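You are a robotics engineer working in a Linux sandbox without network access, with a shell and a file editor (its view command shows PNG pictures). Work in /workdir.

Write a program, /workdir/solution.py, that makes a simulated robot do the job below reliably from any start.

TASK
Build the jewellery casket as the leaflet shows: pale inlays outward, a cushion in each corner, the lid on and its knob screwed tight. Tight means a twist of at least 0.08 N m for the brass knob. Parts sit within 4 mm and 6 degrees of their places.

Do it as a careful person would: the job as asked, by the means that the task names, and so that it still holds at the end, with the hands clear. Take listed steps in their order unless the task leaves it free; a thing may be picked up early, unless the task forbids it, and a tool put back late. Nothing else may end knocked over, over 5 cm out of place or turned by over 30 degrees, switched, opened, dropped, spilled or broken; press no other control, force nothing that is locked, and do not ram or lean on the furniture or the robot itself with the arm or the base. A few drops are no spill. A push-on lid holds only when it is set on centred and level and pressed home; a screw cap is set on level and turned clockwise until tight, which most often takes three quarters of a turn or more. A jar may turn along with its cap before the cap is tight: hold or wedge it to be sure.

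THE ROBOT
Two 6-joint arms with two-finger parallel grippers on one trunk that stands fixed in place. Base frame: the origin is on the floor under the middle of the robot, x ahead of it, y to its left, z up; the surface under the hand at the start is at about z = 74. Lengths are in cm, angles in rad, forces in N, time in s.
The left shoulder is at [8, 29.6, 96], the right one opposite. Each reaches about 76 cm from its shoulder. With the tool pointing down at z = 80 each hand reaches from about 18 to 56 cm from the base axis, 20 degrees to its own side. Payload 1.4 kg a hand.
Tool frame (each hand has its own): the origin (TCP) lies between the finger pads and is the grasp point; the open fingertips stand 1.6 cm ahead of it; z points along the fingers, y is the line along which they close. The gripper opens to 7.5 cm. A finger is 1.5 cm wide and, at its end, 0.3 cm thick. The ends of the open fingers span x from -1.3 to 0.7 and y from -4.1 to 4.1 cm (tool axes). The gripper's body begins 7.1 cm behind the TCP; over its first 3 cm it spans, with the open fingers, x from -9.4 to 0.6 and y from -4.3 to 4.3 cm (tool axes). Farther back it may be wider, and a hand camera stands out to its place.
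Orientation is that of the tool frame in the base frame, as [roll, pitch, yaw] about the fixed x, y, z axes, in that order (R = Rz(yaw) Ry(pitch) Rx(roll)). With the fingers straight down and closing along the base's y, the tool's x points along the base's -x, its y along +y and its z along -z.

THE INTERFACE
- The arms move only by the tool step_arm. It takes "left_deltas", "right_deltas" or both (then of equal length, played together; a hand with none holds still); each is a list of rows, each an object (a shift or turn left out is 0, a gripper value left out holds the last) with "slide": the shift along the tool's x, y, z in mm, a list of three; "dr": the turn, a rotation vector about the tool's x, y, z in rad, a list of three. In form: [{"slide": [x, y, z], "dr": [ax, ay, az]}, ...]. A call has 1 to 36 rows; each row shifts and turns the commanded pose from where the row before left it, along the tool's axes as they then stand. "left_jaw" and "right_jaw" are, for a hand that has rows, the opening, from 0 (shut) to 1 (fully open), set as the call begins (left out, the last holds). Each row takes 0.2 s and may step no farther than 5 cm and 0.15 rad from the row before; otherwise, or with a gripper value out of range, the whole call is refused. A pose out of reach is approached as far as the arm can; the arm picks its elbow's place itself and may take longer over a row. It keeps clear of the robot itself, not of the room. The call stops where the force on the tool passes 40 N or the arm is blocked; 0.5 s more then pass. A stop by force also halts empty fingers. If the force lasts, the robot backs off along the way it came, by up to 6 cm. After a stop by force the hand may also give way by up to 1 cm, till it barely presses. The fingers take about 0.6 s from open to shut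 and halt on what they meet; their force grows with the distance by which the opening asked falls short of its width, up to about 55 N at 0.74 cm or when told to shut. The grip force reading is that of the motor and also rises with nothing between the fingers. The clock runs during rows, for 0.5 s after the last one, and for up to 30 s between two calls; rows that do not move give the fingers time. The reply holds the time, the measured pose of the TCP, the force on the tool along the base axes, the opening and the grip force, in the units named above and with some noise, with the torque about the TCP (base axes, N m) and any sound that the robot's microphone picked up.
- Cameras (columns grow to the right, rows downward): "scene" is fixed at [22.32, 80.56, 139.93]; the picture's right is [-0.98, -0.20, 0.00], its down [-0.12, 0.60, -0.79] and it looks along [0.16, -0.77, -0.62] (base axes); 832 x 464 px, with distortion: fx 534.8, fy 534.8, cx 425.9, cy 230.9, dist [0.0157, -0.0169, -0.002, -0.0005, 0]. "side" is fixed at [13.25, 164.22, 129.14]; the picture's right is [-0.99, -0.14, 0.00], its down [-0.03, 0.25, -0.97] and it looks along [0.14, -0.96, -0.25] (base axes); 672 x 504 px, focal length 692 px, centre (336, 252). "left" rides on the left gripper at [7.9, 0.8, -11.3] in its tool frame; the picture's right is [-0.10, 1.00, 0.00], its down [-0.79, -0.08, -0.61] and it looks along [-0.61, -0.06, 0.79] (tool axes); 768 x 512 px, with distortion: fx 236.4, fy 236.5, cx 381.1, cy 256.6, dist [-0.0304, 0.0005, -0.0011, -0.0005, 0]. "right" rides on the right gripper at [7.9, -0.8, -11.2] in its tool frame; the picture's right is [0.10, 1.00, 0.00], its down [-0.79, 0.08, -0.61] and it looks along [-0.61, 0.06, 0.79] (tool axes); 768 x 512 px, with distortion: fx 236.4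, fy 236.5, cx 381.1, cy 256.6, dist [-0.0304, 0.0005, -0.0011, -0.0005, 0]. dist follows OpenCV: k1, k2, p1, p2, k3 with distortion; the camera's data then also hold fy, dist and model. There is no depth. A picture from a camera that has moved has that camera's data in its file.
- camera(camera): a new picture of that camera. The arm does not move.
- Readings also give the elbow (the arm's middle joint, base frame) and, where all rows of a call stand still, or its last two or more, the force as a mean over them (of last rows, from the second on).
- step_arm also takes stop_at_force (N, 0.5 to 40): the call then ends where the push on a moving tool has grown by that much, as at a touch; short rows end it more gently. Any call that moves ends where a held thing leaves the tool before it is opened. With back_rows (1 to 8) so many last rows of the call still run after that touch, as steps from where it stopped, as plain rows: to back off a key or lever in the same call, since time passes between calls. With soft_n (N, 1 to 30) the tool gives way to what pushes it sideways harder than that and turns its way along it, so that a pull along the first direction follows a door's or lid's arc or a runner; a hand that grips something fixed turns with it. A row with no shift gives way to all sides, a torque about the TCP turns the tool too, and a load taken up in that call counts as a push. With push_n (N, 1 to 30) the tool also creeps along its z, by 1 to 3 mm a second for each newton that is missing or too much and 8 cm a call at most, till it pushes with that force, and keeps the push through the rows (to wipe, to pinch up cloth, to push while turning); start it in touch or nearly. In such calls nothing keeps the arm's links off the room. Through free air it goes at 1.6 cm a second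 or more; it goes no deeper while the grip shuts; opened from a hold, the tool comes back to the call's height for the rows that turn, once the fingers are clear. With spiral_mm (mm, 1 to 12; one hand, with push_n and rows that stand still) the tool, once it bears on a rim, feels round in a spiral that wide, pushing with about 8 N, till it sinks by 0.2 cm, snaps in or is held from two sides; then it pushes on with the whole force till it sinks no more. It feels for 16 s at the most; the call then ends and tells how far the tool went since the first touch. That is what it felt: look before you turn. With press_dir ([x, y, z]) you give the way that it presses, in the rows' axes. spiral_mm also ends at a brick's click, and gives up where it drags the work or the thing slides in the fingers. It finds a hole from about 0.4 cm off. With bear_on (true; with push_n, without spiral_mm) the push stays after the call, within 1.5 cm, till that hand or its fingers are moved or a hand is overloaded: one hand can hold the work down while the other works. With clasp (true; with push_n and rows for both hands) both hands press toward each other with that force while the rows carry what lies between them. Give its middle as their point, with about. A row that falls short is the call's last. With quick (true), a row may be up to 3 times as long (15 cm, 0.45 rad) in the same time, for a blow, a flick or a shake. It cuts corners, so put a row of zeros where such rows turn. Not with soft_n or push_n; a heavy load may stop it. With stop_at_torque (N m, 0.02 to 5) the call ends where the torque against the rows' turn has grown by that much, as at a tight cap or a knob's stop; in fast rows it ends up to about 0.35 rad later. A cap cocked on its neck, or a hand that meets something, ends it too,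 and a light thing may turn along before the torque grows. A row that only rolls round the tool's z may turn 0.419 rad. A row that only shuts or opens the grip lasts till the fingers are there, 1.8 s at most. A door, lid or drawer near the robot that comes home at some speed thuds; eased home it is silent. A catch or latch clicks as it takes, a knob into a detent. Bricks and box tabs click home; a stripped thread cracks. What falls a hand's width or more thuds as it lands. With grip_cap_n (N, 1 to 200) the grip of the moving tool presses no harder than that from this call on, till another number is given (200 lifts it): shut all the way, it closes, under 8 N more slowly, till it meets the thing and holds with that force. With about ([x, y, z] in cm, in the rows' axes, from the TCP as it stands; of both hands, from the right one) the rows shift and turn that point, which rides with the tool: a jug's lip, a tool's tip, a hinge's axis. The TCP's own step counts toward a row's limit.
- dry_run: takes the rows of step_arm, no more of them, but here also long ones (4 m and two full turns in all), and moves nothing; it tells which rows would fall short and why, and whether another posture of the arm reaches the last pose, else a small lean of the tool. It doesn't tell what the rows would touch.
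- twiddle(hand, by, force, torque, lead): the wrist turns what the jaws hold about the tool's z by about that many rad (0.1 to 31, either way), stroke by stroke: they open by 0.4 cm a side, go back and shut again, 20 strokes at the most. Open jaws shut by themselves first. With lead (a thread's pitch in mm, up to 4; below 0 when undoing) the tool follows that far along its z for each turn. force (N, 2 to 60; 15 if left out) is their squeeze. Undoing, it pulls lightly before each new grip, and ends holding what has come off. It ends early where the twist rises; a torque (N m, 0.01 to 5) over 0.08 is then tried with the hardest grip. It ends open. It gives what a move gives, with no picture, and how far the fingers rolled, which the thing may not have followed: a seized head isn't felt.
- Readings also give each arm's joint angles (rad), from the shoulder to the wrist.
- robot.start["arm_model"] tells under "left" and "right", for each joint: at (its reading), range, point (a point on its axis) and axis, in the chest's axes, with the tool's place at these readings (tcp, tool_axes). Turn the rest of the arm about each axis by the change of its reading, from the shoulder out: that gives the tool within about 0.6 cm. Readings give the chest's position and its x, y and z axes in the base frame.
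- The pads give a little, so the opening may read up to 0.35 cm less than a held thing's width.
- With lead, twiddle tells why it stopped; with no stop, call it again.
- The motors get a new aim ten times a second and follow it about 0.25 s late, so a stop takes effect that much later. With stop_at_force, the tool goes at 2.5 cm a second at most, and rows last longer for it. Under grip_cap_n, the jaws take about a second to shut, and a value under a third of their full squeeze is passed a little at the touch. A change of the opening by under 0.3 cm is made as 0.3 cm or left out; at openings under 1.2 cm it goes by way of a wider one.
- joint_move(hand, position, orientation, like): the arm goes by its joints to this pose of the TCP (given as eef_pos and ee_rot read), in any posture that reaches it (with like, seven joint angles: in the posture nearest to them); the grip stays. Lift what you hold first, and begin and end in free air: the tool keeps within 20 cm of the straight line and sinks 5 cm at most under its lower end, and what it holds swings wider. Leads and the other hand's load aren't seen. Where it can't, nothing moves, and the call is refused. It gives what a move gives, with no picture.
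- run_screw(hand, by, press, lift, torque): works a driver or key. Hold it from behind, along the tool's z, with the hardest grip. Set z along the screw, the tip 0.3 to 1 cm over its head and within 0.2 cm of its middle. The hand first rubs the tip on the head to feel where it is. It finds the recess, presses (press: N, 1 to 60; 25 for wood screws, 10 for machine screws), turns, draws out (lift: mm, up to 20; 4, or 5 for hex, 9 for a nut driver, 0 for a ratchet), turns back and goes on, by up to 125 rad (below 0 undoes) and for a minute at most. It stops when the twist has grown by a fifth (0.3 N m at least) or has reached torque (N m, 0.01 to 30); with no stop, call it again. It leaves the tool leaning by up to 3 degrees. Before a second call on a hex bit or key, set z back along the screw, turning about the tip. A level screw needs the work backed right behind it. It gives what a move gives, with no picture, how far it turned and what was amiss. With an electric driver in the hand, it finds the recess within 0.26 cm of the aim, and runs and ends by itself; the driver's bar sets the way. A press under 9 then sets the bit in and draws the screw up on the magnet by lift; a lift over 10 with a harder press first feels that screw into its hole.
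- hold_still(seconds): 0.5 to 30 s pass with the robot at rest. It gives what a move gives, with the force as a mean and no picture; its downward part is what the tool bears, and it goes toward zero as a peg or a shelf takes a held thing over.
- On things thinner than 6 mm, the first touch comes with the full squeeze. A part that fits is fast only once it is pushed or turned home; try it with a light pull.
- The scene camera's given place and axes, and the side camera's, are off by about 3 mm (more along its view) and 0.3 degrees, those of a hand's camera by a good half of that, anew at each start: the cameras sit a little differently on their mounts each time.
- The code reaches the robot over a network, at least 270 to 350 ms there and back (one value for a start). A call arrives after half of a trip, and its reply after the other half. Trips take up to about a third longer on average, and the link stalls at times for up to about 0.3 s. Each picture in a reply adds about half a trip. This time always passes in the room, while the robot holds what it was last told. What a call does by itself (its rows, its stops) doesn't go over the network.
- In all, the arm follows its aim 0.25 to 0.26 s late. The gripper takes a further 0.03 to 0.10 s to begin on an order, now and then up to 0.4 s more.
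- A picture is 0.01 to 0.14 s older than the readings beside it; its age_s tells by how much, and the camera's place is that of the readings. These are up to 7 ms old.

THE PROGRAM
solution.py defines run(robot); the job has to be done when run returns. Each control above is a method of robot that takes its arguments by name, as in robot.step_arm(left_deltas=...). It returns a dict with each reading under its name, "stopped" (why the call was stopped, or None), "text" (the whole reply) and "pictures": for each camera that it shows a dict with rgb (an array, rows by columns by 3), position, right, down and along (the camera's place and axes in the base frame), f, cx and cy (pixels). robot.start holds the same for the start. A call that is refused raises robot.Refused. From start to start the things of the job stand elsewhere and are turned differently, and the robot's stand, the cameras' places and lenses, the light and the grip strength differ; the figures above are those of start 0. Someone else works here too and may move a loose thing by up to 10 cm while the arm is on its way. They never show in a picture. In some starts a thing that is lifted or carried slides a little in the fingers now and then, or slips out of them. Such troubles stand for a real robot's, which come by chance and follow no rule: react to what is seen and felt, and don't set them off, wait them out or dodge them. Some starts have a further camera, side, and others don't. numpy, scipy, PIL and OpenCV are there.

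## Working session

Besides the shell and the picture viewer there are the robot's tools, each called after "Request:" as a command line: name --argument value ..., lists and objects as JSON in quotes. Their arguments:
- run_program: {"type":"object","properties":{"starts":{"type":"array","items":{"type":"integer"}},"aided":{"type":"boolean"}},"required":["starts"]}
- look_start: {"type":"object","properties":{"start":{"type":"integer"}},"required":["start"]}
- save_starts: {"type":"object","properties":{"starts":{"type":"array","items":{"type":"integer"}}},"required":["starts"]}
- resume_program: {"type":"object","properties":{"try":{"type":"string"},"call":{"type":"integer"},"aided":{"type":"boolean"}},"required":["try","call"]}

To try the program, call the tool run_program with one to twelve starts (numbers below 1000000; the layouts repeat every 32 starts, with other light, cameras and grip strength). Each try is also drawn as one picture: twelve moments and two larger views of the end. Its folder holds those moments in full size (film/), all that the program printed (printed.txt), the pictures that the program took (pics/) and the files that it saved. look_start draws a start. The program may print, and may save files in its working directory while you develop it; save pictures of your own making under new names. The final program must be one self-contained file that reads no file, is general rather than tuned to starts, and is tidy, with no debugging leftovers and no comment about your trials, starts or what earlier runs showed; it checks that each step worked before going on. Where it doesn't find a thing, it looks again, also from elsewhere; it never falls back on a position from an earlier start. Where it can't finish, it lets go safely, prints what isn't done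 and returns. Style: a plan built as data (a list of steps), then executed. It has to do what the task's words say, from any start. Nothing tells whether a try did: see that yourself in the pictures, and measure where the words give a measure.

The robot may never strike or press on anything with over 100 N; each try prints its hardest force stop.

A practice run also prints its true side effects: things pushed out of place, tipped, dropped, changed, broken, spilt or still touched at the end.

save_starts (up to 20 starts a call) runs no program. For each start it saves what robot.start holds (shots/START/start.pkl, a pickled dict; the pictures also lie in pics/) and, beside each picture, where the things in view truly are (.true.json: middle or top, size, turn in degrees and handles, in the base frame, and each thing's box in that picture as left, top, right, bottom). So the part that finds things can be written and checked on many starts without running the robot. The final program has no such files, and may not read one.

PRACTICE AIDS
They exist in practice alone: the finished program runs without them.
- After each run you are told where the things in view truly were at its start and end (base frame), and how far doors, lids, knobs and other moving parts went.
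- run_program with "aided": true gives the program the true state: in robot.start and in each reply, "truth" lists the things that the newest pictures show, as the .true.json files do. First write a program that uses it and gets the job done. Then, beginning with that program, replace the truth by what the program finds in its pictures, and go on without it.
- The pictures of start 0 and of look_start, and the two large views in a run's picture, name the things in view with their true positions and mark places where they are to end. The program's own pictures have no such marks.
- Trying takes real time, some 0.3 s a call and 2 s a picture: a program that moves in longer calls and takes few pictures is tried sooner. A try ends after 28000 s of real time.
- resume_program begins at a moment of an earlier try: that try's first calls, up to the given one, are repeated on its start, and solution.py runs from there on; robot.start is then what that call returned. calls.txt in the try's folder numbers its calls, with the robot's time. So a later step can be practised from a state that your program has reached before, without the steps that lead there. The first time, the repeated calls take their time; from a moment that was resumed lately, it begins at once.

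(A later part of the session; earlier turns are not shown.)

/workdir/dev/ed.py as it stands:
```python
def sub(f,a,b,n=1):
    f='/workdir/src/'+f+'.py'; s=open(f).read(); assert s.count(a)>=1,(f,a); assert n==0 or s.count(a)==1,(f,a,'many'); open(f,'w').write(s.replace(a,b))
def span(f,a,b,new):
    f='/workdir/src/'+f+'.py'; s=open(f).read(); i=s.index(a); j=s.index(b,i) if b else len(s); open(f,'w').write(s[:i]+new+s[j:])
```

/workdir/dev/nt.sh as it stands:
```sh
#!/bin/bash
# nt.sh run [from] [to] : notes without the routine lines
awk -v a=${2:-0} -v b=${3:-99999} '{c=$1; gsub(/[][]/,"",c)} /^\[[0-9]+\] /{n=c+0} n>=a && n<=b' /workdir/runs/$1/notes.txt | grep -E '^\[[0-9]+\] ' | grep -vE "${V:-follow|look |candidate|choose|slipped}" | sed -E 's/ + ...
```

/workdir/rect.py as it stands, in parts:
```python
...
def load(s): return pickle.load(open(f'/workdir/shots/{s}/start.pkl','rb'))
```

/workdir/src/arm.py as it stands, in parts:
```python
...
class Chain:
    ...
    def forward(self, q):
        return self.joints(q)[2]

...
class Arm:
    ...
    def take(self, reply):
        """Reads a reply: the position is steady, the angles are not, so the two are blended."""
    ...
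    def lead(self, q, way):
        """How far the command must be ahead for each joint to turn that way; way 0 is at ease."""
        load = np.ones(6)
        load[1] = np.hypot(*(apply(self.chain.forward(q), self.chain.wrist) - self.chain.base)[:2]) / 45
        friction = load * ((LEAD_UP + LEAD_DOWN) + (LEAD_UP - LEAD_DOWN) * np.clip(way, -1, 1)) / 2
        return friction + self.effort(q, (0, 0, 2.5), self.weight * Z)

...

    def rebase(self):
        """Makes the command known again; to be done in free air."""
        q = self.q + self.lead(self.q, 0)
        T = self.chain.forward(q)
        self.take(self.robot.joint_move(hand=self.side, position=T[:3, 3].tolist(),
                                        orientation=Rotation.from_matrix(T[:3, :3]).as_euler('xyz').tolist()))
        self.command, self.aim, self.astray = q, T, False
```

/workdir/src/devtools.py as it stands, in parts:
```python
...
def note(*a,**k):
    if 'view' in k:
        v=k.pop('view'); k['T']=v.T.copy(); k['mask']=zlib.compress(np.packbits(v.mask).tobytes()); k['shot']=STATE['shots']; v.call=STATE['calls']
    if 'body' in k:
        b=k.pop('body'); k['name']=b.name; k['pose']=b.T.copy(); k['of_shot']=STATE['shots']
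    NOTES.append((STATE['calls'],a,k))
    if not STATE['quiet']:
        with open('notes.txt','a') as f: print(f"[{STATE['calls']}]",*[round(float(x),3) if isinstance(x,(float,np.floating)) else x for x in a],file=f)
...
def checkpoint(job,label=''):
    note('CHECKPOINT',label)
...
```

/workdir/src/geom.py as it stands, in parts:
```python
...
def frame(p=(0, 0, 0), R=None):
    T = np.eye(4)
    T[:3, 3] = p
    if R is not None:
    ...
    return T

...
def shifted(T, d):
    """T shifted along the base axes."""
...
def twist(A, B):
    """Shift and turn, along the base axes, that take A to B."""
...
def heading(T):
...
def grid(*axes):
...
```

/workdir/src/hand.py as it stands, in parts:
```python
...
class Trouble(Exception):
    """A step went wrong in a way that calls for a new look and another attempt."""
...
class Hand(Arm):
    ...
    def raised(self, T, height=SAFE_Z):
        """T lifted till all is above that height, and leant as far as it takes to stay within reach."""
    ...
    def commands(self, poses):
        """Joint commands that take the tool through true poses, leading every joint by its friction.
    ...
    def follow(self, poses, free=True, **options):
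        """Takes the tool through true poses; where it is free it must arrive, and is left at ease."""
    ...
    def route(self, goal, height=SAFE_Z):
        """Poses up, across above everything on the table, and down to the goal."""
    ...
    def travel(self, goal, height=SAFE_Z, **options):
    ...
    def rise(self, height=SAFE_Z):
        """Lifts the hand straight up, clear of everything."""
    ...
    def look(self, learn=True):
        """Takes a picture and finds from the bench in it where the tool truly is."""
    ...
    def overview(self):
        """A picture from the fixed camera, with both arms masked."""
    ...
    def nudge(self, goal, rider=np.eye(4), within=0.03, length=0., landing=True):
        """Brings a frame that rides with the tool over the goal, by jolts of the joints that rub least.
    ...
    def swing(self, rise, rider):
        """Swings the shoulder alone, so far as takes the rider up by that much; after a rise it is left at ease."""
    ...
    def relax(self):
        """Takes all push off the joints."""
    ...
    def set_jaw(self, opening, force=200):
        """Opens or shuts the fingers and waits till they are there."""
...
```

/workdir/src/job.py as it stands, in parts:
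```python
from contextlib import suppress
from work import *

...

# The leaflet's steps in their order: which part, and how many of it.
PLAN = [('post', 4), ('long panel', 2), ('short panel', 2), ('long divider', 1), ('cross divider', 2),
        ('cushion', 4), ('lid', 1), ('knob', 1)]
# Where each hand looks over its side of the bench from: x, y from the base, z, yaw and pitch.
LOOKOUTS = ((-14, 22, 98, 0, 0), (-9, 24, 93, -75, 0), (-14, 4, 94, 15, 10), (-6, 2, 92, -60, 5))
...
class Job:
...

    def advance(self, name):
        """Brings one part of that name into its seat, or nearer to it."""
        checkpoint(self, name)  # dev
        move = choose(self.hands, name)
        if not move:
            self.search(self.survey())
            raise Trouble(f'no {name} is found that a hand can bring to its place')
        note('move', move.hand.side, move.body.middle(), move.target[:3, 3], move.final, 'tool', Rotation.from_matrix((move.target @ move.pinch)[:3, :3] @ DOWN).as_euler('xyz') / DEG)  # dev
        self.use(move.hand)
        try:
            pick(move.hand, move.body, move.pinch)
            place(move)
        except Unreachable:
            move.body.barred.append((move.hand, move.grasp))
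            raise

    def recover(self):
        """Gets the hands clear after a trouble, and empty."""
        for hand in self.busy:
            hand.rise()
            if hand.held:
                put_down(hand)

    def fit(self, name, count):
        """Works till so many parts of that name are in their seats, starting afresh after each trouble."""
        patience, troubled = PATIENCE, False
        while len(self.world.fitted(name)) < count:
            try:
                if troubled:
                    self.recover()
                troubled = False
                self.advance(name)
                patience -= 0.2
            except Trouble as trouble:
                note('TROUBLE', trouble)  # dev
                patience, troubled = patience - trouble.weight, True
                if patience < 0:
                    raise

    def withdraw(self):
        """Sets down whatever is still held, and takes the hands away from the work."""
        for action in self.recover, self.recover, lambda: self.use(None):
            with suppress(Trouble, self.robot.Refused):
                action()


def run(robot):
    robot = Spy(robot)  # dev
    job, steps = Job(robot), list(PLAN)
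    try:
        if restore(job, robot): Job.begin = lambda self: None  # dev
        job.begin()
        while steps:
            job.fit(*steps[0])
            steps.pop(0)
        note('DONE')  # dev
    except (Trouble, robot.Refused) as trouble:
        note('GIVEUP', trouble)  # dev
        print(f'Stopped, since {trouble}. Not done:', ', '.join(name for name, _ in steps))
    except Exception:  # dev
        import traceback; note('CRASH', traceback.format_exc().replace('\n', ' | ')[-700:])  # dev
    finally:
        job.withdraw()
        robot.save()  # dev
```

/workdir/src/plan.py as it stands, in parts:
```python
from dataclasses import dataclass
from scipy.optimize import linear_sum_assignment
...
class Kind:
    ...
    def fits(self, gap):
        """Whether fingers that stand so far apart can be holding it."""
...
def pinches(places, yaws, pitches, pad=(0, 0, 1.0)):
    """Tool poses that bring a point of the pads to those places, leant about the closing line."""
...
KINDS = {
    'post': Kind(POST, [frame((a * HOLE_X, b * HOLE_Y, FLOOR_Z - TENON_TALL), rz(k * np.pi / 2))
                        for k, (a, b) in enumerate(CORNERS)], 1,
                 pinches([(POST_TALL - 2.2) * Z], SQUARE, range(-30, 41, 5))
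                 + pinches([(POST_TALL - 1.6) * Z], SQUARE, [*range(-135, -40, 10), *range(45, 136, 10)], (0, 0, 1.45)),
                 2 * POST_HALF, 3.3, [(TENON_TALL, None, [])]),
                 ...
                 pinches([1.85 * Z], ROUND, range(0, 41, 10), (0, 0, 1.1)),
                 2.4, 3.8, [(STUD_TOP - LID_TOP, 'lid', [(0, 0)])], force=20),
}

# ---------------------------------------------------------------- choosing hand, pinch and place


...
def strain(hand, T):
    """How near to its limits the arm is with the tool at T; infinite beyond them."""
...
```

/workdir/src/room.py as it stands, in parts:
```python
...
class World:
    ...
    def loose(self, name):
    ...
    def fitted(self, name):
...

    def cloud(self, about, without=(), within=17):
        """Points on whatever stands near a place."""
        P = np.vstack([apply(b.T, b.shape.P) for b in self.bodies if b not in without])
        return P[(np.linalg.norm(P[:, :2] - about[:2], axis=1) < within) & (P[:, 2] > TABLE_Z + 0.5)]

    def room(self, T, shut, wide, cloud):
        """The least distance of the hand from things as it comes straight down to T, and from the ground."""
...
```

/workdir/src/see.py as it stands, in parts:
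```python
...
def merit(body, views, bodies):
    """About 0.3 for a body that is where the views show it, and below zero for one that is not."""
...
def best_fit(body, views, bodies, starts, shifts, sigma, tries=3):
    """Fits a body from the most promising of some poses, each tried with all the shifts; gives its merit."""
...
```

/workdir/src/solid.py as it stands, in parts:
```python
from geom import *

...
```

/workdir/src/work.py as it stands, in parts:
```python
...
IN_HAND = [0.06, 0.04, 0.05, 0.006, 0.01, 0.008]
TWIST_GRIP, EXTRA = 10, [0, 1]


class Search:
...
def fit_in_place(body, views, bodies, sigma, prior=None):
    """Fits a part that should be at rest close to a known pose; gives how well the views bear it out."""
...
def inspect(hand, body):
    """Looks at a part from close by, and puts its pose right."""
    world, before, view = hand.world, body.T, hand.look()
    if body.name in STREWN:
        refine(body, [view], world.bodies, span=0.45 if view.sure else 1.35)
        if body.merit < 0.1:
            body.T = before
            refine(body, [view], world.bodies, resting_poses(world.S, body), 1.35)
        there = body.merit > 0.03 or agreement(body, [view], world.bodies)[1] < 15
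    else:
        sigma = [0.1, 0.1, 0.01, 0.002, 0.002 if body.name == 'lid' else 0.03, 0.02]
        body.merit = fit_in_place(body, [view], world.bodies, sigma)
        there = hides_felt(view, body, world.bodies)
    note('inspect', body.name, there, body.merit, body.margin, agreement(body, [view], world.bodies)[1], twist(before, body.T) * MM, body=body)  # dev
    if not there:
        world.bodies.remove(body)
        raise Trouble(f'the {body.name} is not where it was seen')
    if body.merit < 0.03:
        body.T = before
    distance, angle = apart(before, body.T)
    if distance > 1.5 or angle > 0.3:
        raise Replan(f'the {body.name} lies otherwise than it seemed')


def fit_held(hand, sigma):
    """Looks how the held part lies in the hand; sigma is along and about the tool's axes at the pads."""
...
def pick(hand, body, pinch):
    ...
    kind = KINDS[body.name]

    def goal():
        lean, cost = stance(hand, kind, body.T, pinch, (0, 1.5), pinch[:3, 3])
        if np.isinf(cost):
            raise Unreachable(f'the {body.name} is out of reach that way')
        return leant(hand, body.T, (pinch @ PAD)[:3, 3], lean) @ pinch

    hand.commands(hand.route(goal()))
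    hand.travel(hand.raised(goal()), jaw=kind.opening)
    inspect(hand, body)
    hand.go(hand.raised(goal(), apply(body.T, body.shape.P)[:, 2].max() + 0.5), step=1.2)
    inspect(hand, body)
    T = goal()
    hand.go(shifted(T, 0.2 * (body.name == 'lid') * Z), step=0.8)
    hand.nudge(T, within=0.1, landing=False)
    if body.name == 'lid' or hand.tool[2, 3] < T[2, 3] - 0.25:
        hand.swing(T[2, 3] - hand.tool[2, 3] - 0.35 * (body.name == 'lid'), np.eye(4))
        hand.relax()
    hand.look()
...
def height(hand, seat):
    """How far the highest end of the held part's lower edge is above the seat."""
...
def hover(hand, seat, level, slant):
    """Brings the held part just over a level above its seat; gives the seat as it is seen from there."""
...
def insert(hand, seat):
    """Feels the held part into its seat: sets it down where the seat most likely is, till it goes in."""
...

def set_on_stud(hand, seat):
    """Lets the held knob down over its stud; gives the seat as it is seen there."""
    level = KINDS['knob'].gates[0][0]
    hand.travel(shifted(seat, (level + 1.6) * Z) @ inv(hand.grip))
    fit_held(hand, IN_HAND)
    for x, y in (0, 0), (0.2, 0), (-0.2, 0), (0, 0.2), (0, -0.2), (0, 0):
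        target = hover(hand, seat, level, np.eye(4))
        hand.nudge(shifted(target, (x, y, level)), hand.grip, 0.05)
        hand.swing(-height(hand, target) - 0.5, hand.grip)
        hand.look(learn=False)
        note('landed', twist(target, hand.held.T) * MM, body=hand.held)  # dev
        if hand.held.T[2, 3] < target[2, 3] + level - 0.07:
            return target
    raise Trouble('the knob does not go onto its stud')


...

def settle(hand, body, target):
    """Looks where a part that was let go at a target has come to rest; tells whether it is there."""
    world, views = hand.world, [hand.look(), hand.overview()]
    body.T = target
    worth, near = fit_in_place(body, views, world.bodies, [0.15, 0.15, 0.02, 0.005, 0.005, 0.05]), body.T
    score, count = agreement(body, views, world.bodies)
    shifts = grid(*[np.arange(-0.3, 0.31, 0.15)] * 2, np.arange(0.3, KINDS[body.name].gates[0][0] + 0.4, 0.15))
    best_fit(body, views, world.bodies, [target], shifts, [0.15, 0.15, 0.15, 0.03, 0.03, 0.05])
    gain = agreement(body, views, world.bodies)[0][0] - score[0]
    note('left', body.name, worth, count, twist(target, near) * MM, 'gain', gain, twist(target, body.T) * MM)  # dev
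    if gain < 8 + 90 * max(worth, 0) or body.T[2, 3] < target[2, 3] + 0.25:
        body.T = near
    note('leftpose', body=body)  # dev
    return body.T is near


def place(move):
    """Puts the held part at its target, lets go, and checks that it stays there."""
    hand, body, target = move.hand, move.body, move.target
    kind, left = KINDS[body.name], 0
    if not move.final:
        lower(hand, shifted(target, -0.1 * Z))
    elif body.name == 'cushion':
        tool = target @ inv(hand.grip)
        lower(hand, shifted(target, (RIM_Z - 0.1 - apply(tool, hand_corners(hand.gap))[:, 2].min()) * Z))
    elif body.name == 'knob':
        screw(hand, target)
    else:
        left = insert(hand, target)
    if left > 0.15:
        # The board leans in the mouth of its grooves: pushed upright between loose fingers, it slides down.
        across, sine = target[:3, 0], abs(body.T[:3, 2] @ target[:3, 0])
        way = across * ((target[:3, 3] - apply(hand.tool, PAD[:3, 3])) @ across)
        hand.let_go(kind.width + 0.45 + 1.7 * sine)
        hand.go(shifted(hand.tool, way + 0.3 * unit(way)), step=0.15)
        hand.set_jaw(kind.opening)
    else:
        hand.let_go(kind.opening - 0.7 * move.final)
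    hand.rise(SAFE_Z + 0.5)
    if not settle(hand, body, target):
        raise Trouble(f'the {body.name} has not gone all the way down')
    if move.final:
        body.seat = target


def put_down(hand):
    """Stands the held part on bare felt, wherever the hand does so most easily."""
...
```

View /workdir/runs/027_start26/film.png

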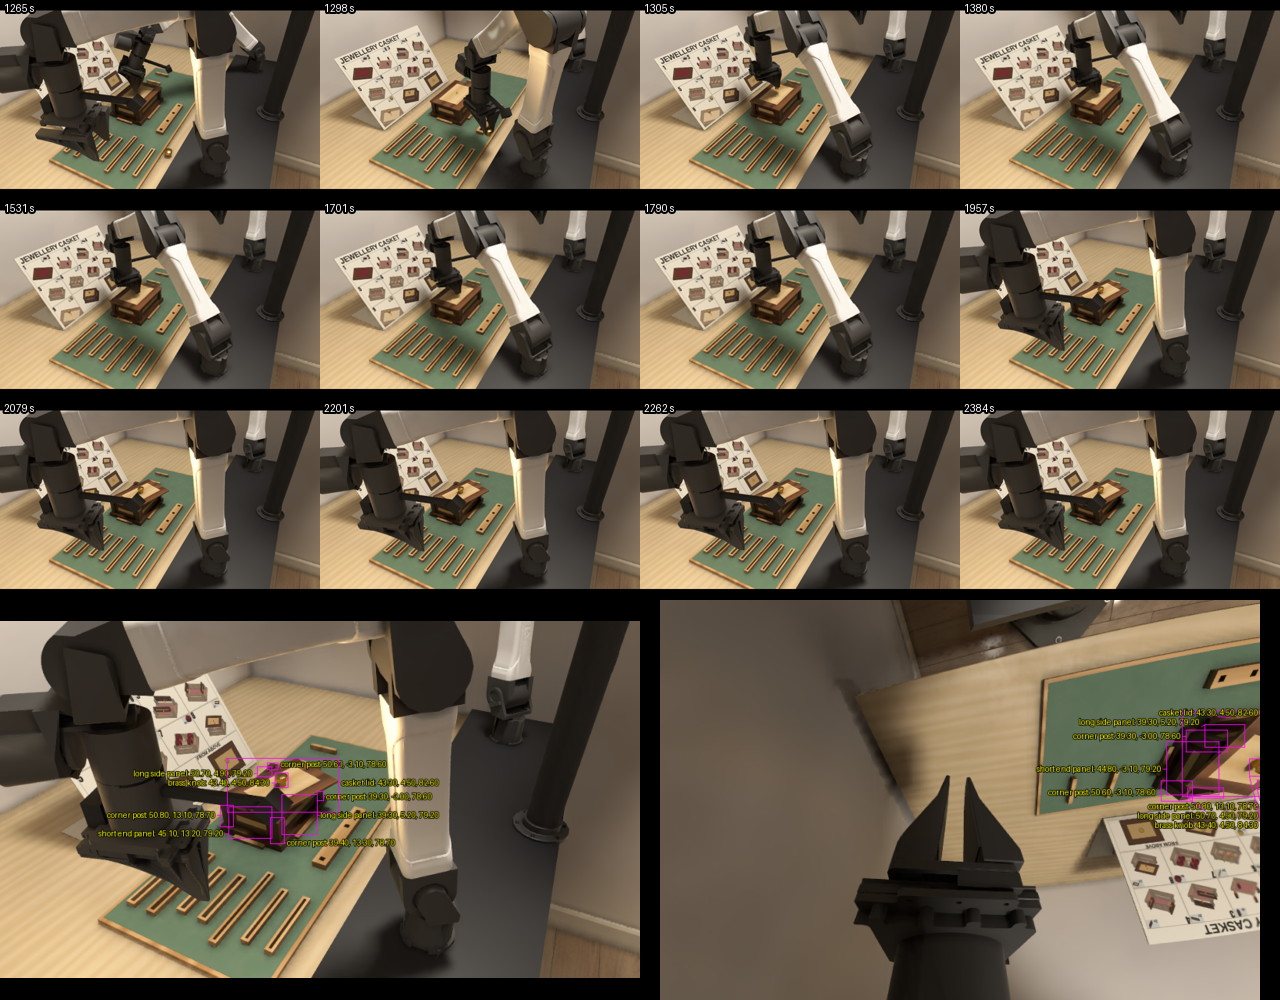

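```bash
cd /workdir/dev
cat > /tmp/e2.py <<'EOF'
from ed import *
sub('work','TWIST_GRIP, EXTRA = 10, [0, 1]\n','''# The grip under which the fingers slip round a tight knob, and the twist that shows it to be tight (N, N m).
TWIST_GRIP, TIGHT = 11, 0.12
''')
span('work','def set_on_stud(','def settle(','''def start_thread(hand, seat):
    """Lets the held knob down over its stud and gives it a first turn."""
    level = KINDS['knob'].gates[0][0]
    hand.travel(shifted(seat, (level + 1.6) * Z) @ inv(hand.grip))
    fit_held(hand, IN_HAND)
    for x, y in (0, 0), (0.2, 0), (-0.2, 0), (0, 0.2), (0, -0.2), (0, 0):
        target = hover(hand, seat, level, np.eye(4))
        hand.nudge(shifted(target, (x, y, level)), hand.grip, 0.05)
        hand.swing(-height(hand, target) - 0.5, hand.grip)
        hand.look(learn=False)
        note('landed', twist(target, hand.held.T) * MM, body=hand.held)  # dev
        if hand.held.T[2, 3] < target[2, 3] + level - 0.07:
            turns = [target @ frame(0.2 * Z, rz(-angle * DEG)) @ inv(hand.grip) for angle in range(5, 46, 5)]
            return hand.follow([T for T in turns if strain(hand, T) < np.inf] or turns[:1], free=False)
    raise Trouble('the knob does not go onto its stud')


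def knob_height(hand, knob):
    """Looks how high the knob stands on its stud."""
    world, view = hand.world, hand.look()
    lid, = world.fitted('lid')
    lid.T = frame((*lid.T[:2, 3], lid.seat[2, 3]), rz(heading(lid.T)))
    fit_in_place(lid, [view], world.bodies, [0.2, 0.2, 0.01, 0.002, 0.002, 0.04])
    knob.T = lid.T @ frame((LID_TOP + 0.25) * Z)
    knob.merit = fit_in_place(knob, [view], world.bodies, [0.03, 0.03, 0.4, 0.01, 0.01, 0.01])
    note('knob', (knob.T[2, 3] - lid.T[2, 3] - LID_TOP) * 10, knob.merit, 'lid', merit(lid, [view], world.bodies), twist(lid.seat, lid.T) * MM, body=knob)  # dev
    return knob.T[2, 3] - lid.T[2, 3] - LID_TOP


def best_stroke(hands, knob):
    """The hand that turns the knob most easily, its pinch, and the angles at which a stroke begins and ends."""
    world, options = hands[0].world, []
    axis, cloud = frame(knob.T[:3, 3]), world.cloud(knob.T[:3, 3], [knob], 25)
    for hand, pinch in product(hands, pinches([2.05 * Z], [0], range(0, 46, 5), (0, 0, 1.1))):
        ring = [axis @ frame(R=rz(angle * DEG)) @ pinch for angle in range(-180, 181, 15)]
        costs = [strain(hand, shifted(T, Z)) for T in ring]
        costs = [cost if cost < 20 and min(world.room(T, 2.4, 3.6, cloud)) > 0.3 else np.inf for cost, T in zip(costs, ring)]
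        options += [(max(costs[k:k + n + 1]) + 12 * (1 + pinch[2, 2]) + 24 / n, hand, pinch, 15 * (k + n) - 180, 15 * k - 180)
                    for n in range(2, 9) for k in range(25 - n)]
    cost, *stroke = min(options, key=lambda option: option[0])
    if np.isinf(cost):
        raise Trouble('no hand can turn the knob')
    return stroke


def screw(hand, knob, pinch, first, last):
    """Turns the knob clockwise, stroke by stroke, till it is down and has twice stood up to the twist."""
    lid, = hand.world.fitted('lid')

    def poses(start, end, step=4):
        axis = frame((*(lid.T[:2, 3] + lid.seat[:2, 3]) / 2, lid.seat[2, 3] + LID_TOP))
        return [axis @ frame(R=rz(angle * DEG)) @ pinch for angle in np.linspace(start, end, 2 + abs(end - start) // step)[1:]]

    note('screw', hand.side, np.arccos(-pinch[2, 2]) / DEG, first, last)  # dev
    hand.travel(shifted(poses(first, first)[0], 2.2 * Z), jaw=3.6)
    knob_height(hand, knob)
    hand.go(poses(first, first)[0], step=0.6)
    start, twists, held, down = first, [], 0, 0
    for _ in range(13 * 360 // (first - last)):
        gap = knob_height(hand, knob)
        down += (first - last) * (gap < 0.05 and knob.merit > 0.1)
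        if gap < 0.16 and held > 1 or down > 900:
            return
        hand.set_jaw(0, TWIST_GRIP)
        if not KINDS['knob'].fits(hand.gap):
            raise Trouble('the fingers did not close on the knob')
        hand.follow(poses(start, last), free=False)
        twists.append(hand.reply[hand.side + '_torque'][2])
        held = held + 1 if len(twists) > 2 and twists[-1] > np.median(twists[:-1]) + TIGHT else 0
        note('stroke', len(twists), twists[-1], held, hand.gap, hand.squeeze, (hand.command - hand.q)[5] * 1e3, hand.force)  # dev
        hand.relax()
        hand.set_jaw(3.6)
        start = last + 30 if held else first
        hand.follow(poses(last, start, 7))
    raise Trouble('the knob does not get tight')


def check_lid(hand, lid):
    """Looks whether the lid still sits well; if not, it finds how it lies and counts it as loose."""
    world, views, seat = hand.world, [hand.look(), hand.overview()], lid.seat
    starts = [shifted(seat, z * Z) @ frame(R=rz(yaw * DEG)) for z, turns in ((0, range(-6, 7, 3)), (0.5, range(-30, 10, 3)))
              for yaw in turns]
    worth = fit_in_place(lid, views, world.bodies, [0.3, 0.3, 0.1, 0.01, 0.01, 0.05])
    if worth < 0.15:
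        best_fit(lid, views, world.bodies, starts, grid(*[np.arange(-2, 2.1, 0.2)] * 2, (0,)), [0.2, 0.2, 0.2, 0.03, 0.03, 0.03])
    off = twist(seat, lid.T)
    note('lid', worth, merit(lid, views, world.bodies), off * MM, body=lid)  # dev
    if np.hypot(*off[:2]) > 0.22 or abs(off[5]) > 3.5 * DEG or off[2] > 0.2:
        lid.seat = None


''')
sub('work','''    elif body.name == 'knob':
        screw(hand, target)
''','''    elif body.name == 'knob':
        start_thread(hand, target)
''')
sub('work','''    if not settle(hand, body, target):
''','''    if body.name == 'knob' and move.final:
        if knob_height(hand, body) > 0.75 or body.merit < 0.05:
            raise Trouble('the knob has not stayed on its stud')
    elif not settle(hand, body, target):
''')
sub('work',"0.002 if body.name == 'lid' else 0.03","0.002 if body.shape is LID else 0.03")
sub('plan','''force=20),
}
''','''force=20),
}
KINDS['lid with knob'] = replace(KINDS['lid'], pinches=[frame(LID_TOP * Z) @ H for H in KINDS['knob'].pinches],
                                 width=2.4, opening=3.8, force=25)
''')
sub('plan','import dataclass','import dataclass, replace')
span('job','# The leaflet','# Where each',"""# The leaflet's steps in their order: what is done, to which part, and to how many of it.
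PLAN = [('fit', 'post', 4), ('fit', 'long panel', 2), ('fit', 'short panel', 2), ('fit', 'long divider', 1),
        ('fit', 'cross divider', 2), ('fit', 'cushion', 4), ('fit', 'lid', 1), ('fit', 'knob', 1),
        ('tighten', 'knob', 1), ('fit', 'lid with knob', 1)]
""")
span('job','    def advance(','        checkpoint(','''    def fit(self, name, count):
        """Brings one part of that name into its seat, or nearer to it; true once so many are seated."""
        if len(self.world.fitted(name)) >= count:
            return True
''')
span('job','    def recover(','    def withdraw(','''    def tighten(self, name, count):
        """Screws the knob tight, from when on it is one part with the lid."""
        if not self.fit(name, count):
            return False
        checkpoint(self, 'tighten')  # dev
        (lid,), (knob,) = self.world.fitted('lid'), self.world.fitted(name)
        hand, *stroke = best_stroke(self.hands, knob)
        self.use(hand)
        try:
            screw(hand, knob, *stroke)
        finally:
            hand.set_jaw(3.8)
        hand.rise(SAFE_Z + 3)
        self.world.bodies.remove(knob)
        lid.name = 'lid with knob'
        check_lid(hand, lid)
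        return True

    def recover(self):
        """Gets the hands clear after a trouble, and empty."""
        for hand in self.busy:
            hand.rise()
            if hand.held:
                put_down(hand)

    def carry_out(self, action, name, count):
        """Works at a step of the plan till it is done, starting afresh after each trouble."""
        patience, troubled = PATIENCE, False
        while True:
            try:
                if troubled:
                    self.recover()
                patience, troubled = patience - 0.2, False
                if getattr(self, action)(name, count):
                    return
            except Trouble as trouble:
                note('TROUBLE', trouble)  # dev
                patience, troubled = patience - trouble.weight, True
                if patience < 0:
                    raise

''')
sub('job','job.fit(*steps[0])','job.carry_out(*steps[0])')
sub('job',"', '.join(name for name, _ in steps))","', '.join(f'{action} {name}' for action, name, _ in steps))")
EOF
PYTHONPATH=. python /tmp/e2.py; cd ..; cat > solution.py <<'EOF'
import sys; sys.path.insert(0,'/workdir/src'); from job import *
import work, job as J
_c=work.check_lid
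def c(hand,lid):
    _c(hand,lid); lid.seat=None
J.check_lid=c
EOF
python -c "import solution" && echo ok; grep -n "SAFE_Z\|'lid'" src/*.py | cut -c1-170
```

```text
ok
src/find.py:14:    return [Body('bench', BENCH, S, True), *racked, Body('lid', LID, S @ frame(LID_REST), True)]
src/hand.py:45:    def raised(self, T, height=SAFE_Z):
src/hand.py:94:    def route(self, goal, height=SAFE_Z):
src/hand.py:109:    def travel(self, goal, height=SAFE_Z, **options):
src/hand.py:112:    def rise(self, height=SAFE_Z):
src/job.py:8:        ('fit', 'cross divider', 2), ('fit', 'cushion', 4), ('fit', 'lid', 1), ('fit', 'knob', 1),
src/job.py:81:        (lid,), (knob,) = self.world.fitted('lid'), self.world.fitted(name)
src/job.py:88:        hand.rise(SAFE_Z + 3)
src/plan.py:56:    'lid': Kind(LID, [frame((RIM_Z - LID_PLUG) * Z)], 2,
src/plan.py:62:                 2.4, 3.8, [(STUD_TOP - LID_TOP, 'lid', [(0, 0)])], force=20),
src/plan.py:64:KINDS['lid with knob'] = replace(KINDS['lid'], pinches=[frame(LID_TOP * Z) @ H for H in KINDS['knob'].pinches],
src/plan.py:143:    for b in (b for b in world.bodies if b is not body and b.name in ('lid', 'bench')):
src/room.py:6:SAFE_Z = 83.3
src/work.py:113:    hand.go(shifted(T, 0.2 * (body.name == 'lid') * Z), step=0.8)
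src/work.py:115:    if body.name == 'lid' or hand.tool[2, 3] < T[2, 3] - 0.25:
src/work.py:116:        hand.swing(T[2, 3] - hand.tool[2, 3] - 0.35 * (body.name == 'lid'), np.eye(4))
src/work.py:264:    lid, = world.fitted('lid')
src/work.py:269:    note('knob', (knob.T[2, 3] - lid.T[2, 3] - LID_TOP) * 10, knob.merit, 'lid', merit(lid, [view], world.bodies), twist(lid.seat, lid.T) * MM, body=knob)
src/work.py:291:    lid, = hand.world.fitted('lid')
src/work.py:330:    note('lid', worth, merit(lid, views, world.bodies), off * MM, body=lid)  # dev
src/work.py:373:    hand.rise(SAFE_Z + 0.5)
```

```bash
cd /workdir/dev && cat > /tmp/e3.py <<'EOF'
from ed import *
sub('room','SAFE_Z = 83.3\n','')
sub('room','''    def cloud(self''','''    def ceiling(self):
        """A height at which a hand passes over all the parts that stand about."""
        parts = [b for b in self.bodies if b.name not in ('bench', 'platform', 'leaflet') and all(b is not h.held for h in self.hands)]
        return 1.6 + max([RIM_Z] + [b.T[2, 3] + b.shape.bounds[1, 2] + 0.8 * (b.shape is LID) + 1.8 * (b.name == 'lid with knob')
                                    for b in parts if b.T[2, 2] > 0.5])

    def cloud(self''')
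sub('hand','''    def raised(self, T, height=SAFE_Z):
        """T lifted till all is above that height, and leant as far as it takes to stay within reach."""
''','''    def raised(self, T, height=None):
        """T lifted till all is above that height or the ceiling, and leant as far as it takes to stay within reach."""
        height = self.world.ceiling() if height is None else height
''')
sub('hand','height=SAFE_Z','height=None',0)
sub('job','hand.rise(SAFE_Z + 3)','hand.rise()')
sub('work','hand.rise(SAFE_Z + 0.5)','hand.rise(hand.world.ceiling() + 0.5)')
EOF
PYTHONPATH=. python /tmp/e3.py; cd ..; grep -n "SAFE_Z" src/*.py t6.py dev/*.py; python -c "import solution" && echo ok
```

```text
ok
```

Request:
resume_program --try "024_start26" --call 921

```text
start 26: the program ran to its end; ended at 1884 s after 304 calls; force stops 0; side effects: none; picture: runs/028_start26/film.png
truly, at the start (base frame, cm): corner post middle [25.6, 6.7, 78.2], turned 39.0 degrees; corner post middle [24.5, 16.6, 78.2], turned -55.0 degrees; corner post middle [39.3, 20.0, 78.2], turned 176.0 degrees; corner post middle [40.6, -33.1, 77.1], turned -20.0 degrees; long side panel middle [53.4, 29.5, 77.6], turned -90.0 degrees; long side panel middle [49.1, 29.5, 77.6], turned -90.0 degrees; short end panel middle [44.8, 29.5, 77.6], turned -90.0 degrees; short end panel middle [40.5, 29.5, 77.6], turned -90.0 degrees; long divider middle [36.2, 29.5, 76.8], turned -90.0 degrees; cross divider middle [31.9, 29.5, 76.8], turned -90.0 degrees; cross divider middle [27.6, 29.5, 76.8], turned -90.0 degrees; red velvet cushion middle [36.3, -16.0, 76.5], turned -90.0 degrees; red velvet cushion middle [36.3, -24.5, 76.5], turned -90.0 degrees; red velvet cushion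 middle [27.5, -33.0, 76.2], turned 119.0 degrees; red velvet cushion middle [29.5, -17.9, 76.5], turned -149.0 degrees; casket lid middle [48.7, -20.0, 77.5], turned -90.0 degrees
truly, at the end (base frame, cm): corner post middle [39.5, 13.1, 78.6], turned 89.0 degrees; corner post middle [50.7, 13.0, 78.6], turned 0.0 degrees; corner post middle [39.3, -3.0, 78.6], turned 179.0 degrees; corner post middle [50.5, -3.1, 78.6], turned -90.0 degrees; long side panel middle [50.6, 4.9, 79.2], turned 89.0 degrees; long side panel middle [39.4, 5.1, 79.2], turned -91.0 degrees; short end panel middle [44.9, -3.0, 79.2], turned -1.0 degrees; short end panel middle [45.1, 13.0, 79.2], turned 179.0 degrees; casket lid middle [45.2, 5.0, 82.1], turned -91.0 degrees; brass knob middle [45.2, 5.0, 83.7], turned -145.0 degrees
```

```bash
cd /workdir; V='follow|look |candidate|choose|slipped (l|r)|jaw|nudged|heldpose|scene' dev/nt.sh 028_start26 | cut -c1-140 | awk '!/ knob [0-9]/ || NR%3==0' | head -90
```

```text
[921] CHECKPOINT knob
[921] move left [22.9 22.46 75.28] [45.37 5.11 82.36] True tool [0. 0. 59.94]
[927] inspect knob True 0.356 0 63 [-0.2 -0.3 0. 0. 0. 0.]
[930] inspect knob True 0.309 0 64 [-1.5 -1.5 0. 0. 0. 0.]
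[941] held 27.771 52 [-1.43 0.13 -0.38 -0. -0. -0.] gain 0.432 [0.26 -0.3 -0.79]
[945] held 25.087 53 [0.26 -0.15 -0.01 0. 0. -0.] gain 2.093 [0. -0. -0.4]
[948] held 21.688 55 [0.01 -0. 0.3 -0. -0. -0.] gain 2.25 [-0.01 0. -0.7]
[948] aim lid [0.21 0.11] 0.0
[954] landed [-0.19 0.05 5.16 0.47 0.3 -0.19]
[960] CHECKPOINT tighten
[960] screw left 5.0 0 -120
[967] stroke 1 0.1 0 2.37 13.2 15.311 [9.2 -6.8 0.3]
[975] stroke 2 0.1 0 2.39 6.9 13.409 [10.2 -7.4 0.]
[980] knob 3.8 0.378 lid 0.425 [-0.25 0.7 0.03 -0.01 0.01 -0.98]
[983] stroke 3 0.09 0 2.39 10.3 12.116 [9.6 -6.7 -1.4]
[991] stroke 4 0.16 0 2.39 10.7 20.576 [6.2 -4.7 -0.6]
[999] stroke 5 0.08 0 2.42 6.5 17.037 [11.5 -6.7 -0.4]
[1004] knob 2.8 0.393 lid 0.461 [0.54 -0.12 0.04 -0.01 0. -0.81]
[1007] stroke 6 0.13 0 2.39 14.4 17.588 [8.3 -5.2 0.5]
[1015] stroke 7 0.07 0 2.39 14.1 16.556 [10.4 -6.8 -1.]
[1023] stroke 8 0.12 0 2.39 13.2 13.504 [11. -7.1 -0.6]
[1028] knob 2.2 0.388 lid 0.427 [-0.33 -0.83 0.04 -0.01 0. -0.94]
[1031] stroke 9 0.13 0 2.38 12.4 14.748 [5.3 -3.9 -1.3]
[1039] stroke 10 0.08 0 2.39 14.2 16.061 [7.7 -4.7 -0.2]
[1047] stroke 11 0.09 0 2.39 13.7 22.267 [9.9 -6.1 -0.6]
[1052] knob 1.5 0.386 lid 0.448 [0.51 0.15 0.04 -0.01 0.01 -1.56]
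[1055] stroke 12 0.05 0 2.38 13.7 19.856 [8.2 -5.3 0.1]
[1063] stroke 13 0.13 0 2.39 6.6 14.264 [9.1 -7.2 -0.1]
[1071] stroke 14 0.11 0 2.39 14.4 17.842 [8.5 -6.1 0.]
[1076] knob 0.8 0.378 lid 0.46 [0.64 -1.4 0.04 -0.02 0. -1.03]
[1079] stroke 15 0.08 0 2.39 13.0 15.158 [7.6 -4.7 -0.2]
[1087] stroke 16 0.13 0 2.39 10.7 14.483 [9.7 -6. -1.1]
[1095] stroke 17 0.12 0 2.38 12.6 17.693 [8.9 -5.4 -2.1]
[1100] knob 0.1 0.379 lid 0.463 [0.54 -0.95 0.03 -0.01 0. -1.52]
[1103] stroke 18 0.26 1 2.38 12.9 27.682 [9.4 -5.4 0.5]
[1109] stroke 19 0.18 0 2.38 9.9 24.254 [9.6 -6.4 0.6]
[1114] knob -0.2 0.388 lid 0.369 [0.21 -0.57 0.01 0. 0.01 -2.48]
[1117] stroke 20 0.18 0 2.38 10.2 25.224 [7.4 -5.8 -1.2]
[1122] knob -0.2 0.371 lid 0.398 [0.56 -0.42 0.01 -0. -0.02 -2.59]
[1125] stroke 21 0.29 1 2.38 13.5 28.749 [10.3 -7.4 -0.2]
[1131] stroke 22 0.18 0 2.38 10.5 26.499 [9.1 -6.8 0.9]
[1136] knob -0.2 0.375 lid 0.364 [0.53 -0.67 0. 0.01 0.01 -2.65]
[1140] lid 0.454 0.454 [0.05 -0.44 0.78 0.32 0.28 -2.67]
[1140] CHECKPOINT lid with knob
[1140] move left [45.37 5.07 81.72] [45.37 5.11 81.08] True tool [0. -10. -30.06]
[1143] inspect lid with knob True 0.445 0 124 [-0.53 0.32 0.01 -0.04 0.03 0.01]
[1145] inspect lid with knob True 0.368 0 137 [0.06 -0.05 0.01 -0.06 0.03 -0.01]
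[1167] held 101.51 277 [0.04 -0.15 -0.48 0.79 -0.05 -0.53] gain -0.973 [0. 0.02 -0.11]
[1170] held 117.643 266 [0.02 0.12 0.11 0.25 0.23 -0.08] gain 2.336 [0.1 0.04 -0.25]
[1170] insert lid with knob lean 0.0 q [-0.61 0.76 0.92 1.22 0.08 -0.11]
[1173] held 103.245 280 [0.04 0.04 0.04 0.04 -0.09 0.04] gain -0.837 [0.07 0.02 -0.15]
[1173] aim post [0.38 -0.35 0.15 0.62 -0.4 0.48 -0.58 0.15] -0.29
[1191] landed wish [-0.03 0.02 -0.01] seen [4.19 -1.52 -0.49 0.57 -1.41 0.04] read [3.78 -2.18 -0.51]
[1193] sink -0.45 0.304 [6.9 -7.6 5.7]
[1194] pushed 2.572
[1194] sunk 0 3.447 [3.82 -1.25 3.45 0.33 -1.86 -0.24]
[1212] landed wish [-0.03 0.02 -0.01] seen [2.48 -1.06 -0.42 -0.09 -2.64 -0.08] read [2.04 -1.26 -0.51]
[1214] sink -0.45 -0.031 [-11.2 7.9 -2.2]
[1215] pushed 4.235
[1215] sunk 1 0.225 [2.98 -0.99 0.23 -0.07 -1.61 -0.46]
[1221] leftpose
[1221] DONE
```

```bash
cd /workdir; V='candidate|choose|heldpose|scene' dev/nt.sh 028_start26 1140 1221 | cut -c1-190 | head -70; grep -h "nudged" runs/024_start*/notes.txt | awk '{print NF-4}' | sort -n | uniq -c
```

```text
[1140] lid 0.454 0.454 [0.05 -0.44 0.78 0.32 0.28 -2.67]
[1140] CHECKPOINT lid with knob
[1140] move left [45.37 5.07 81.72] [45.37 5.11 81.08] True tool [0. -10. -30.06]
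[1142] follow left 7 q err [-7. -18. 37. -24. 19. 4.]
[1143] look left 0.96 243 [-0.74 -0.14 -0.57 -0.07 -0.14 -0.08]
[1143] inspect lid with knob True 0.445 0 124 [-0.53 0.32 0.01 -0.04 0.03 0.01]
[1144] follow left 3 q err [-5. -14. 23. -13. 17. 5.]
[1145] look left 0.97 242 [0.28 0.49 0.44 0.02 -0.02 0.02]
[1145] inspect lid with knob True 0.368 0 137 [0.06 -0.05 0.01 -0.06 0.03 -0.01]
[1146] follow left 1 q err [-4. -15. 24. -13. 19. 4.]
[1161] nudged 2.4 2.8 3.1 3.6 2.3 2.5 2.1 2.1 2.4 2.4 2.6 2.5 2.3 2.3 2.3 1.9 hover 2.285
[1162] look left 0.96 223 [0.12 -0.29 0.39 -0.12 -0.03 0.03]
[1163] jaw 0 25 -> 2.37 21.0
[1164] follow left 3 q err [-0. -9. 35. -33. 3. -0.]
[1165] follow left 2 q err [-0. -7. 30. -26. 3. 2.]
[1166] look left 0.96 228 [-0.56 -0.39 -1.26 0.06 0.08 -0.04]
[1167] held 101.51 277 [0.04 -0.15 -0.48 0.79 -0.05 -0.53] gain -0.973 [0. 0.02 -0.11]
[1168] follow left 3 q err [-7. -14. 23. -22. 6. 7.]
[1169] look left 0.96 246 [-0.09 -0.51 1.21 -0.04 -0.11 -0.05]
[1170] held 117.643 266 [0.02 0.12 0.11 0.25 0.23 -0.08] gain 2.336 [0.1 0.04 -0.25]
[1170] insert lid with knob lean 0.0 q [-0.61 0.76 0.92 1.22 0.08 -0.11]
[1171] follow left 3 q err [-5. -11. 21. -17. 6. 5.]
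[1172] look left 0.96 231 [-0.14 0.21 -0.55 0.02 0.07 0.01]
[1173] held 103.245 280 [0.04 0.04 0.04 0.04 -0.09 0.04] gain -0.837 [0.07 0.02 -0.15]
[1173] aim post [0.38 -0.35 0.15 0.62 -0.4 0.48 -0.58 0.15] -0.29
[1189] nudged 0.9 8.2 5.1 4.2 3.0 3.0 3.6 4.1 3.1 1.6 1.3 1.3 1.4 1.2 1.9 2.3 hover 3.651
[1191] look left 0.97 201 [0.41 0.72 0.02 -0.08 -0.01 0.11]
[1191] landed wish [-0.03 0.02 -0.01] seen [4.19 -1.52 -0.49 0.57 -1.41 0.04] read [3.78 -2.18 -0.51]
[1193] follow left 3 q err [-9. -18. 2. -6. 22. -0.]
[1193] sink -0.45 0.304 [6.9 -7.6 5.7]
[1194] look left 0.96 192 [0.45 0.5 0.97 -0.02 -0.15 0.01]
[1194] pushed 2.572
[1194] sunk 0 3.447 [3.82 -1.25 3.45 0.33 -1.86 -0.24]
[1210] nudged ^ ^ 3.5 4.9 3.6 2.6 2.2 2.2 2.1 2.1 2.1 2.0 1.7 1.5 1.5 1.5 hover 4.222
[1212] look left 0.96 197 [0.41 0.27 0.09 -0.1 -0.04 0.07]
[1212] landed wish [-0.03 0.02 -0.01] seen [2.48 -1.06 -0.42 -0.09 -2.64 -0.08] read [2.04 -1.26 -0.51]
[1214] follow left 2 q err [-7. -23. 25. -25. 14. 5.]
[1214] sink -0.45 -0.031 [-11.2 7.9 -2.2]
[1215] look left 0.97 189 [1.08 0.34 0.56 -0.05 0.01 0.08]
[1215] pushed 4.235
[1215] sunk 1 0.225 [2.98 -0.99 0.23 -0.07 -1.61 -0.46]
[1217] jaw 3.1 200 -> 3.07 0.0
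[1219] follow left 5 q err [0. -7. 23. -21. 2. 0.]
[1220] look left 0.94 237 [0.52 0.63 -0.52 -0.06 0.06 0.08]
[1221] left lid with knob 0.456 294 [1.37 -0.38 0. 0.04 0.25 -0.79] gain -1.483 [0.94 -0.27 0.81 -0.21 0.66 -0.92]
[1221] leftpose
[1221] DONE
     27 1
     52 2
     47 3
     39 4
     36 5
     31 6
     15 7
     23 8
     23 9
     14 10
     11 11
      8 12
      4 13
      4 14
      4 15
     18 16
```

```bash
cd /workdir/dev; cat > /tmp/d.py <<'EOF'
import sys,pickle,numpy as np
sys.path.insert(0,'/workdir/src'); np.set_printoptions(precision=0,suppress=True,linewidth=200)
for r in sys.argv[1:]:
    L=pickle.load(open(f'/workdir/runs/{r}/log.pkl','rb'))
    for side in('left','right'):
        E=[(c,(k['got']-k['q'])*1e3) for c,a,k in L['notes'] if a[0]=='follow' and a[1]==side and a[2]>=3]
        n=max(len(E)//5,1)
        for i in range(0,len(E),n):
            g=E[i:i+n]
            if len(g)>3: print(r,side,g[0][0],np.median([e for _,e in g],0))
    print('joint_moves',sum(n=='joint_move' for n,_,_ in L['log']))
EOF
python /tmp/d.py 024_start26 028_start26; ls ../runs | grep 024
```

```text
024_start26 left 2 [ 0.76 -1.3   0.3   0.84 -1.17  0.67]
024_start26 left 351 [ 0.58 -2.47  2.84 -2.33 -1.33  1.15]
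024_start26 left 687 [-1.26 -3.99  5.49 -1.98  1.09  0.83]
024_start26 left 1020 [-1.51 -2.64  8.68 -2.18  0.53  5.78]
024_start26 left 1207 [-1.35 -6.24 13.08 -7.58 -0.26 15.96]
024_start26 right 4 [-0.06 -1.26  0.5  -0.03 -0.32  0.45]
024_start26 right 107 [ 2.5  -3.62  0.17  0.39  0.04  0.48]
024_start26 right 802 [ 0.16 -0.64 -1.55  2.49 -0.04  0.65]
024_start26 right 883 [0.48 3.42 1.08 0.51 0.21 1.48]
024_start26 right 1389 [ 1.4   3.36 -4.49 -1.31  3.56  5.69]
024_start26 right 1454 [-1.41  1.16  1.61 -1.11  2.1   5.27]
joint_moves 0
028_start26 left 926 [-1.76 -3.64  5.35 -0.56  2.99  1.11]
028_start26 left 971 [-2.33 -4.33 12.32 -9.87  6.79  2.84]
028_start26 left 1019 [ -3.66  -8.08  17.31 -13.73  10.12   1.73]
028_start26 left 1067 [ -4.79 -11.1   22.26 -17.52  13.82   2.04]
028_start26 left 1113 [ -6.26 -13.16  22.68 -20.95  12.6    4.1 ]
028_start26 left 1171 [ -4.54 -10.81  14.25 -18.24   4.35   2.74]
joint_moves 0
022_start1024
023_start1024
024_start0
024_start11
024_start22
024_start23
024_start26
024_start3
```

```bash
cd /workdir/dev && cat > /tmp/e4.py <<'EOF'
from ed import *
span('arm','    def rebase(',None,'''    def rebase(self):
        """Makes the command known again, which a stop or many rows leave in doubt; to be done in free air."""
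        q = self.q + self.lead(self.q, 0)
        T = self.chain.forward(q)
        with suppress(self.robot.Refused):
            self.take(self.robot.joint_move(hand=self.side, position=T[:3, 3].tolist(), like=self.reply[self.side + '_joint angles'],
                                            orientation=Rotation.from_matrix(T[:3, :3]).as_euler('xyz').tolist()))
            note('rebase', (self.q + self.lead(self.q, 0) - q) * 1e3)  # dev
            self.command, self.aim, self.astray = q, T, False
''')
sub('arm','from geom import *','from contextlib import suppress\nfrom geom import *')
sub('job','from contextlib import suppress\n','')
sub('work','''    hand.commands(hand.route(goal()))
    hand.travel(hand.raised(goal()), jaw=kind.opening)
''','''    hand.commands(hand.route(goal()))
    hand.rebase()
    hand.travel(hand.raised(goal()), jaw=kind.opening)
''')
sub('work','''    for _ in range(13 * 360 // (first - last)):
        gap''','''    for k in range(13 * 360 // (first - last)):
        if k % 5 == 4:
            hand.rebase()
        gap''')
sub('work','TWIST_GRIP, TIGHT = 11, 0.12','TWIST_GRIP, TIGHT = 16, 0.11')
EOF
PYTHONPATH=. python /tmp/e4.py; cd ..; python -c "import solution" && echo ok; python - <<'EOF'
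import pickle
L=pickle.load(open('/workdir/runs/028_start26/log.pkl','rb'))
print(L['log'][3][2]['text']); print(L['log'][3][2]['left_joint angles'])
EOF
```

```text
ok
every row is in reachTraceback (most recent call last):
  File "<stdin>", line 3, in <module>
KeyError: 'left_joint angles'
```

Request:
resume_program --try "024_start26" --call 921

```text
start 26: the program ran to its end; ended at 1767 s after 240 calls; force stops 0; side effects: none; picture: runs/029_start26/film.png
truly, at the start (base frame, cm): corner post middle [25.6, 6.7, 78.2], turned 39.0 degrees; corner post middle [24.5, 16.6, 78.2], turned -55.0 degrees; corner post middle [39.3, 20.0, 78.2], turned 176.0 degrees; corner post middle [40.6, -33.1, 77.1], turned -20.0 degrees; long side panel middle [53.4, 29.5, 77.6], turned -90.0 degrees; long side panel middle [49.1, 29.5, 77.6], turned -90.0 degrees; short end panel middle [44.8, 29.5, 77.6], turned -90.0 degrees; short end panel middle [40.5, 29.5, 77.6], turned -90.0 degrees; long divider middle [36.2, 29.5, 76.8], turned -90.0 degrees; cross divider middle [31.9, 29.5, 76.8], turned -90.0 degrees; cross divider middle [27.6, 29.5, 76.8], turned -90.0 degrees; red velvet cushion middle [36.3, -16.0, 76.5], turned -90.0 degrees; red velvet cushion middle [36.3, -24.5, 76.5], turned -90.0 degrees; red velvet cushion middle [27.5, -33.0, 76.2], turned 119.0 degrees; red velvet cushion middle [29.5, -17.9, 76.5], turned -149.0 degrees; casket lid middle [48.7, -20.0, 77.5], turned -90.0 degrees
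truly, at the end (base frame, cm): corner post middle [39.4, 13.0, 78.6], turned 90.0 degrees; corner post middle [50.7, 13.0, 78.6], turned 0.0 degrees; corner post middle [39.4, -3.0, 78.6], turned 180.0 degrees; corner post middle [50.6, -3.0, 78.6], turned -91.0 degrees; long side panel middle [50.6, 4.9, 79.2], turned 90.0 degrees; long side panel middle [39.4, 5.1, 79.2], turned -90.0 degrees; short end panel middle [44.9, -3.0, 79.2], turned -1.0 degrees; short end panel middle [45.1, 13.0, 79.2], turned 179.0 degrees; casket lid middle [44.9, 5.1, 82.1], turned -90.0 degrees; brass knob middle [44.9, 5.1, 83.7], turned -144.0 degrees
```

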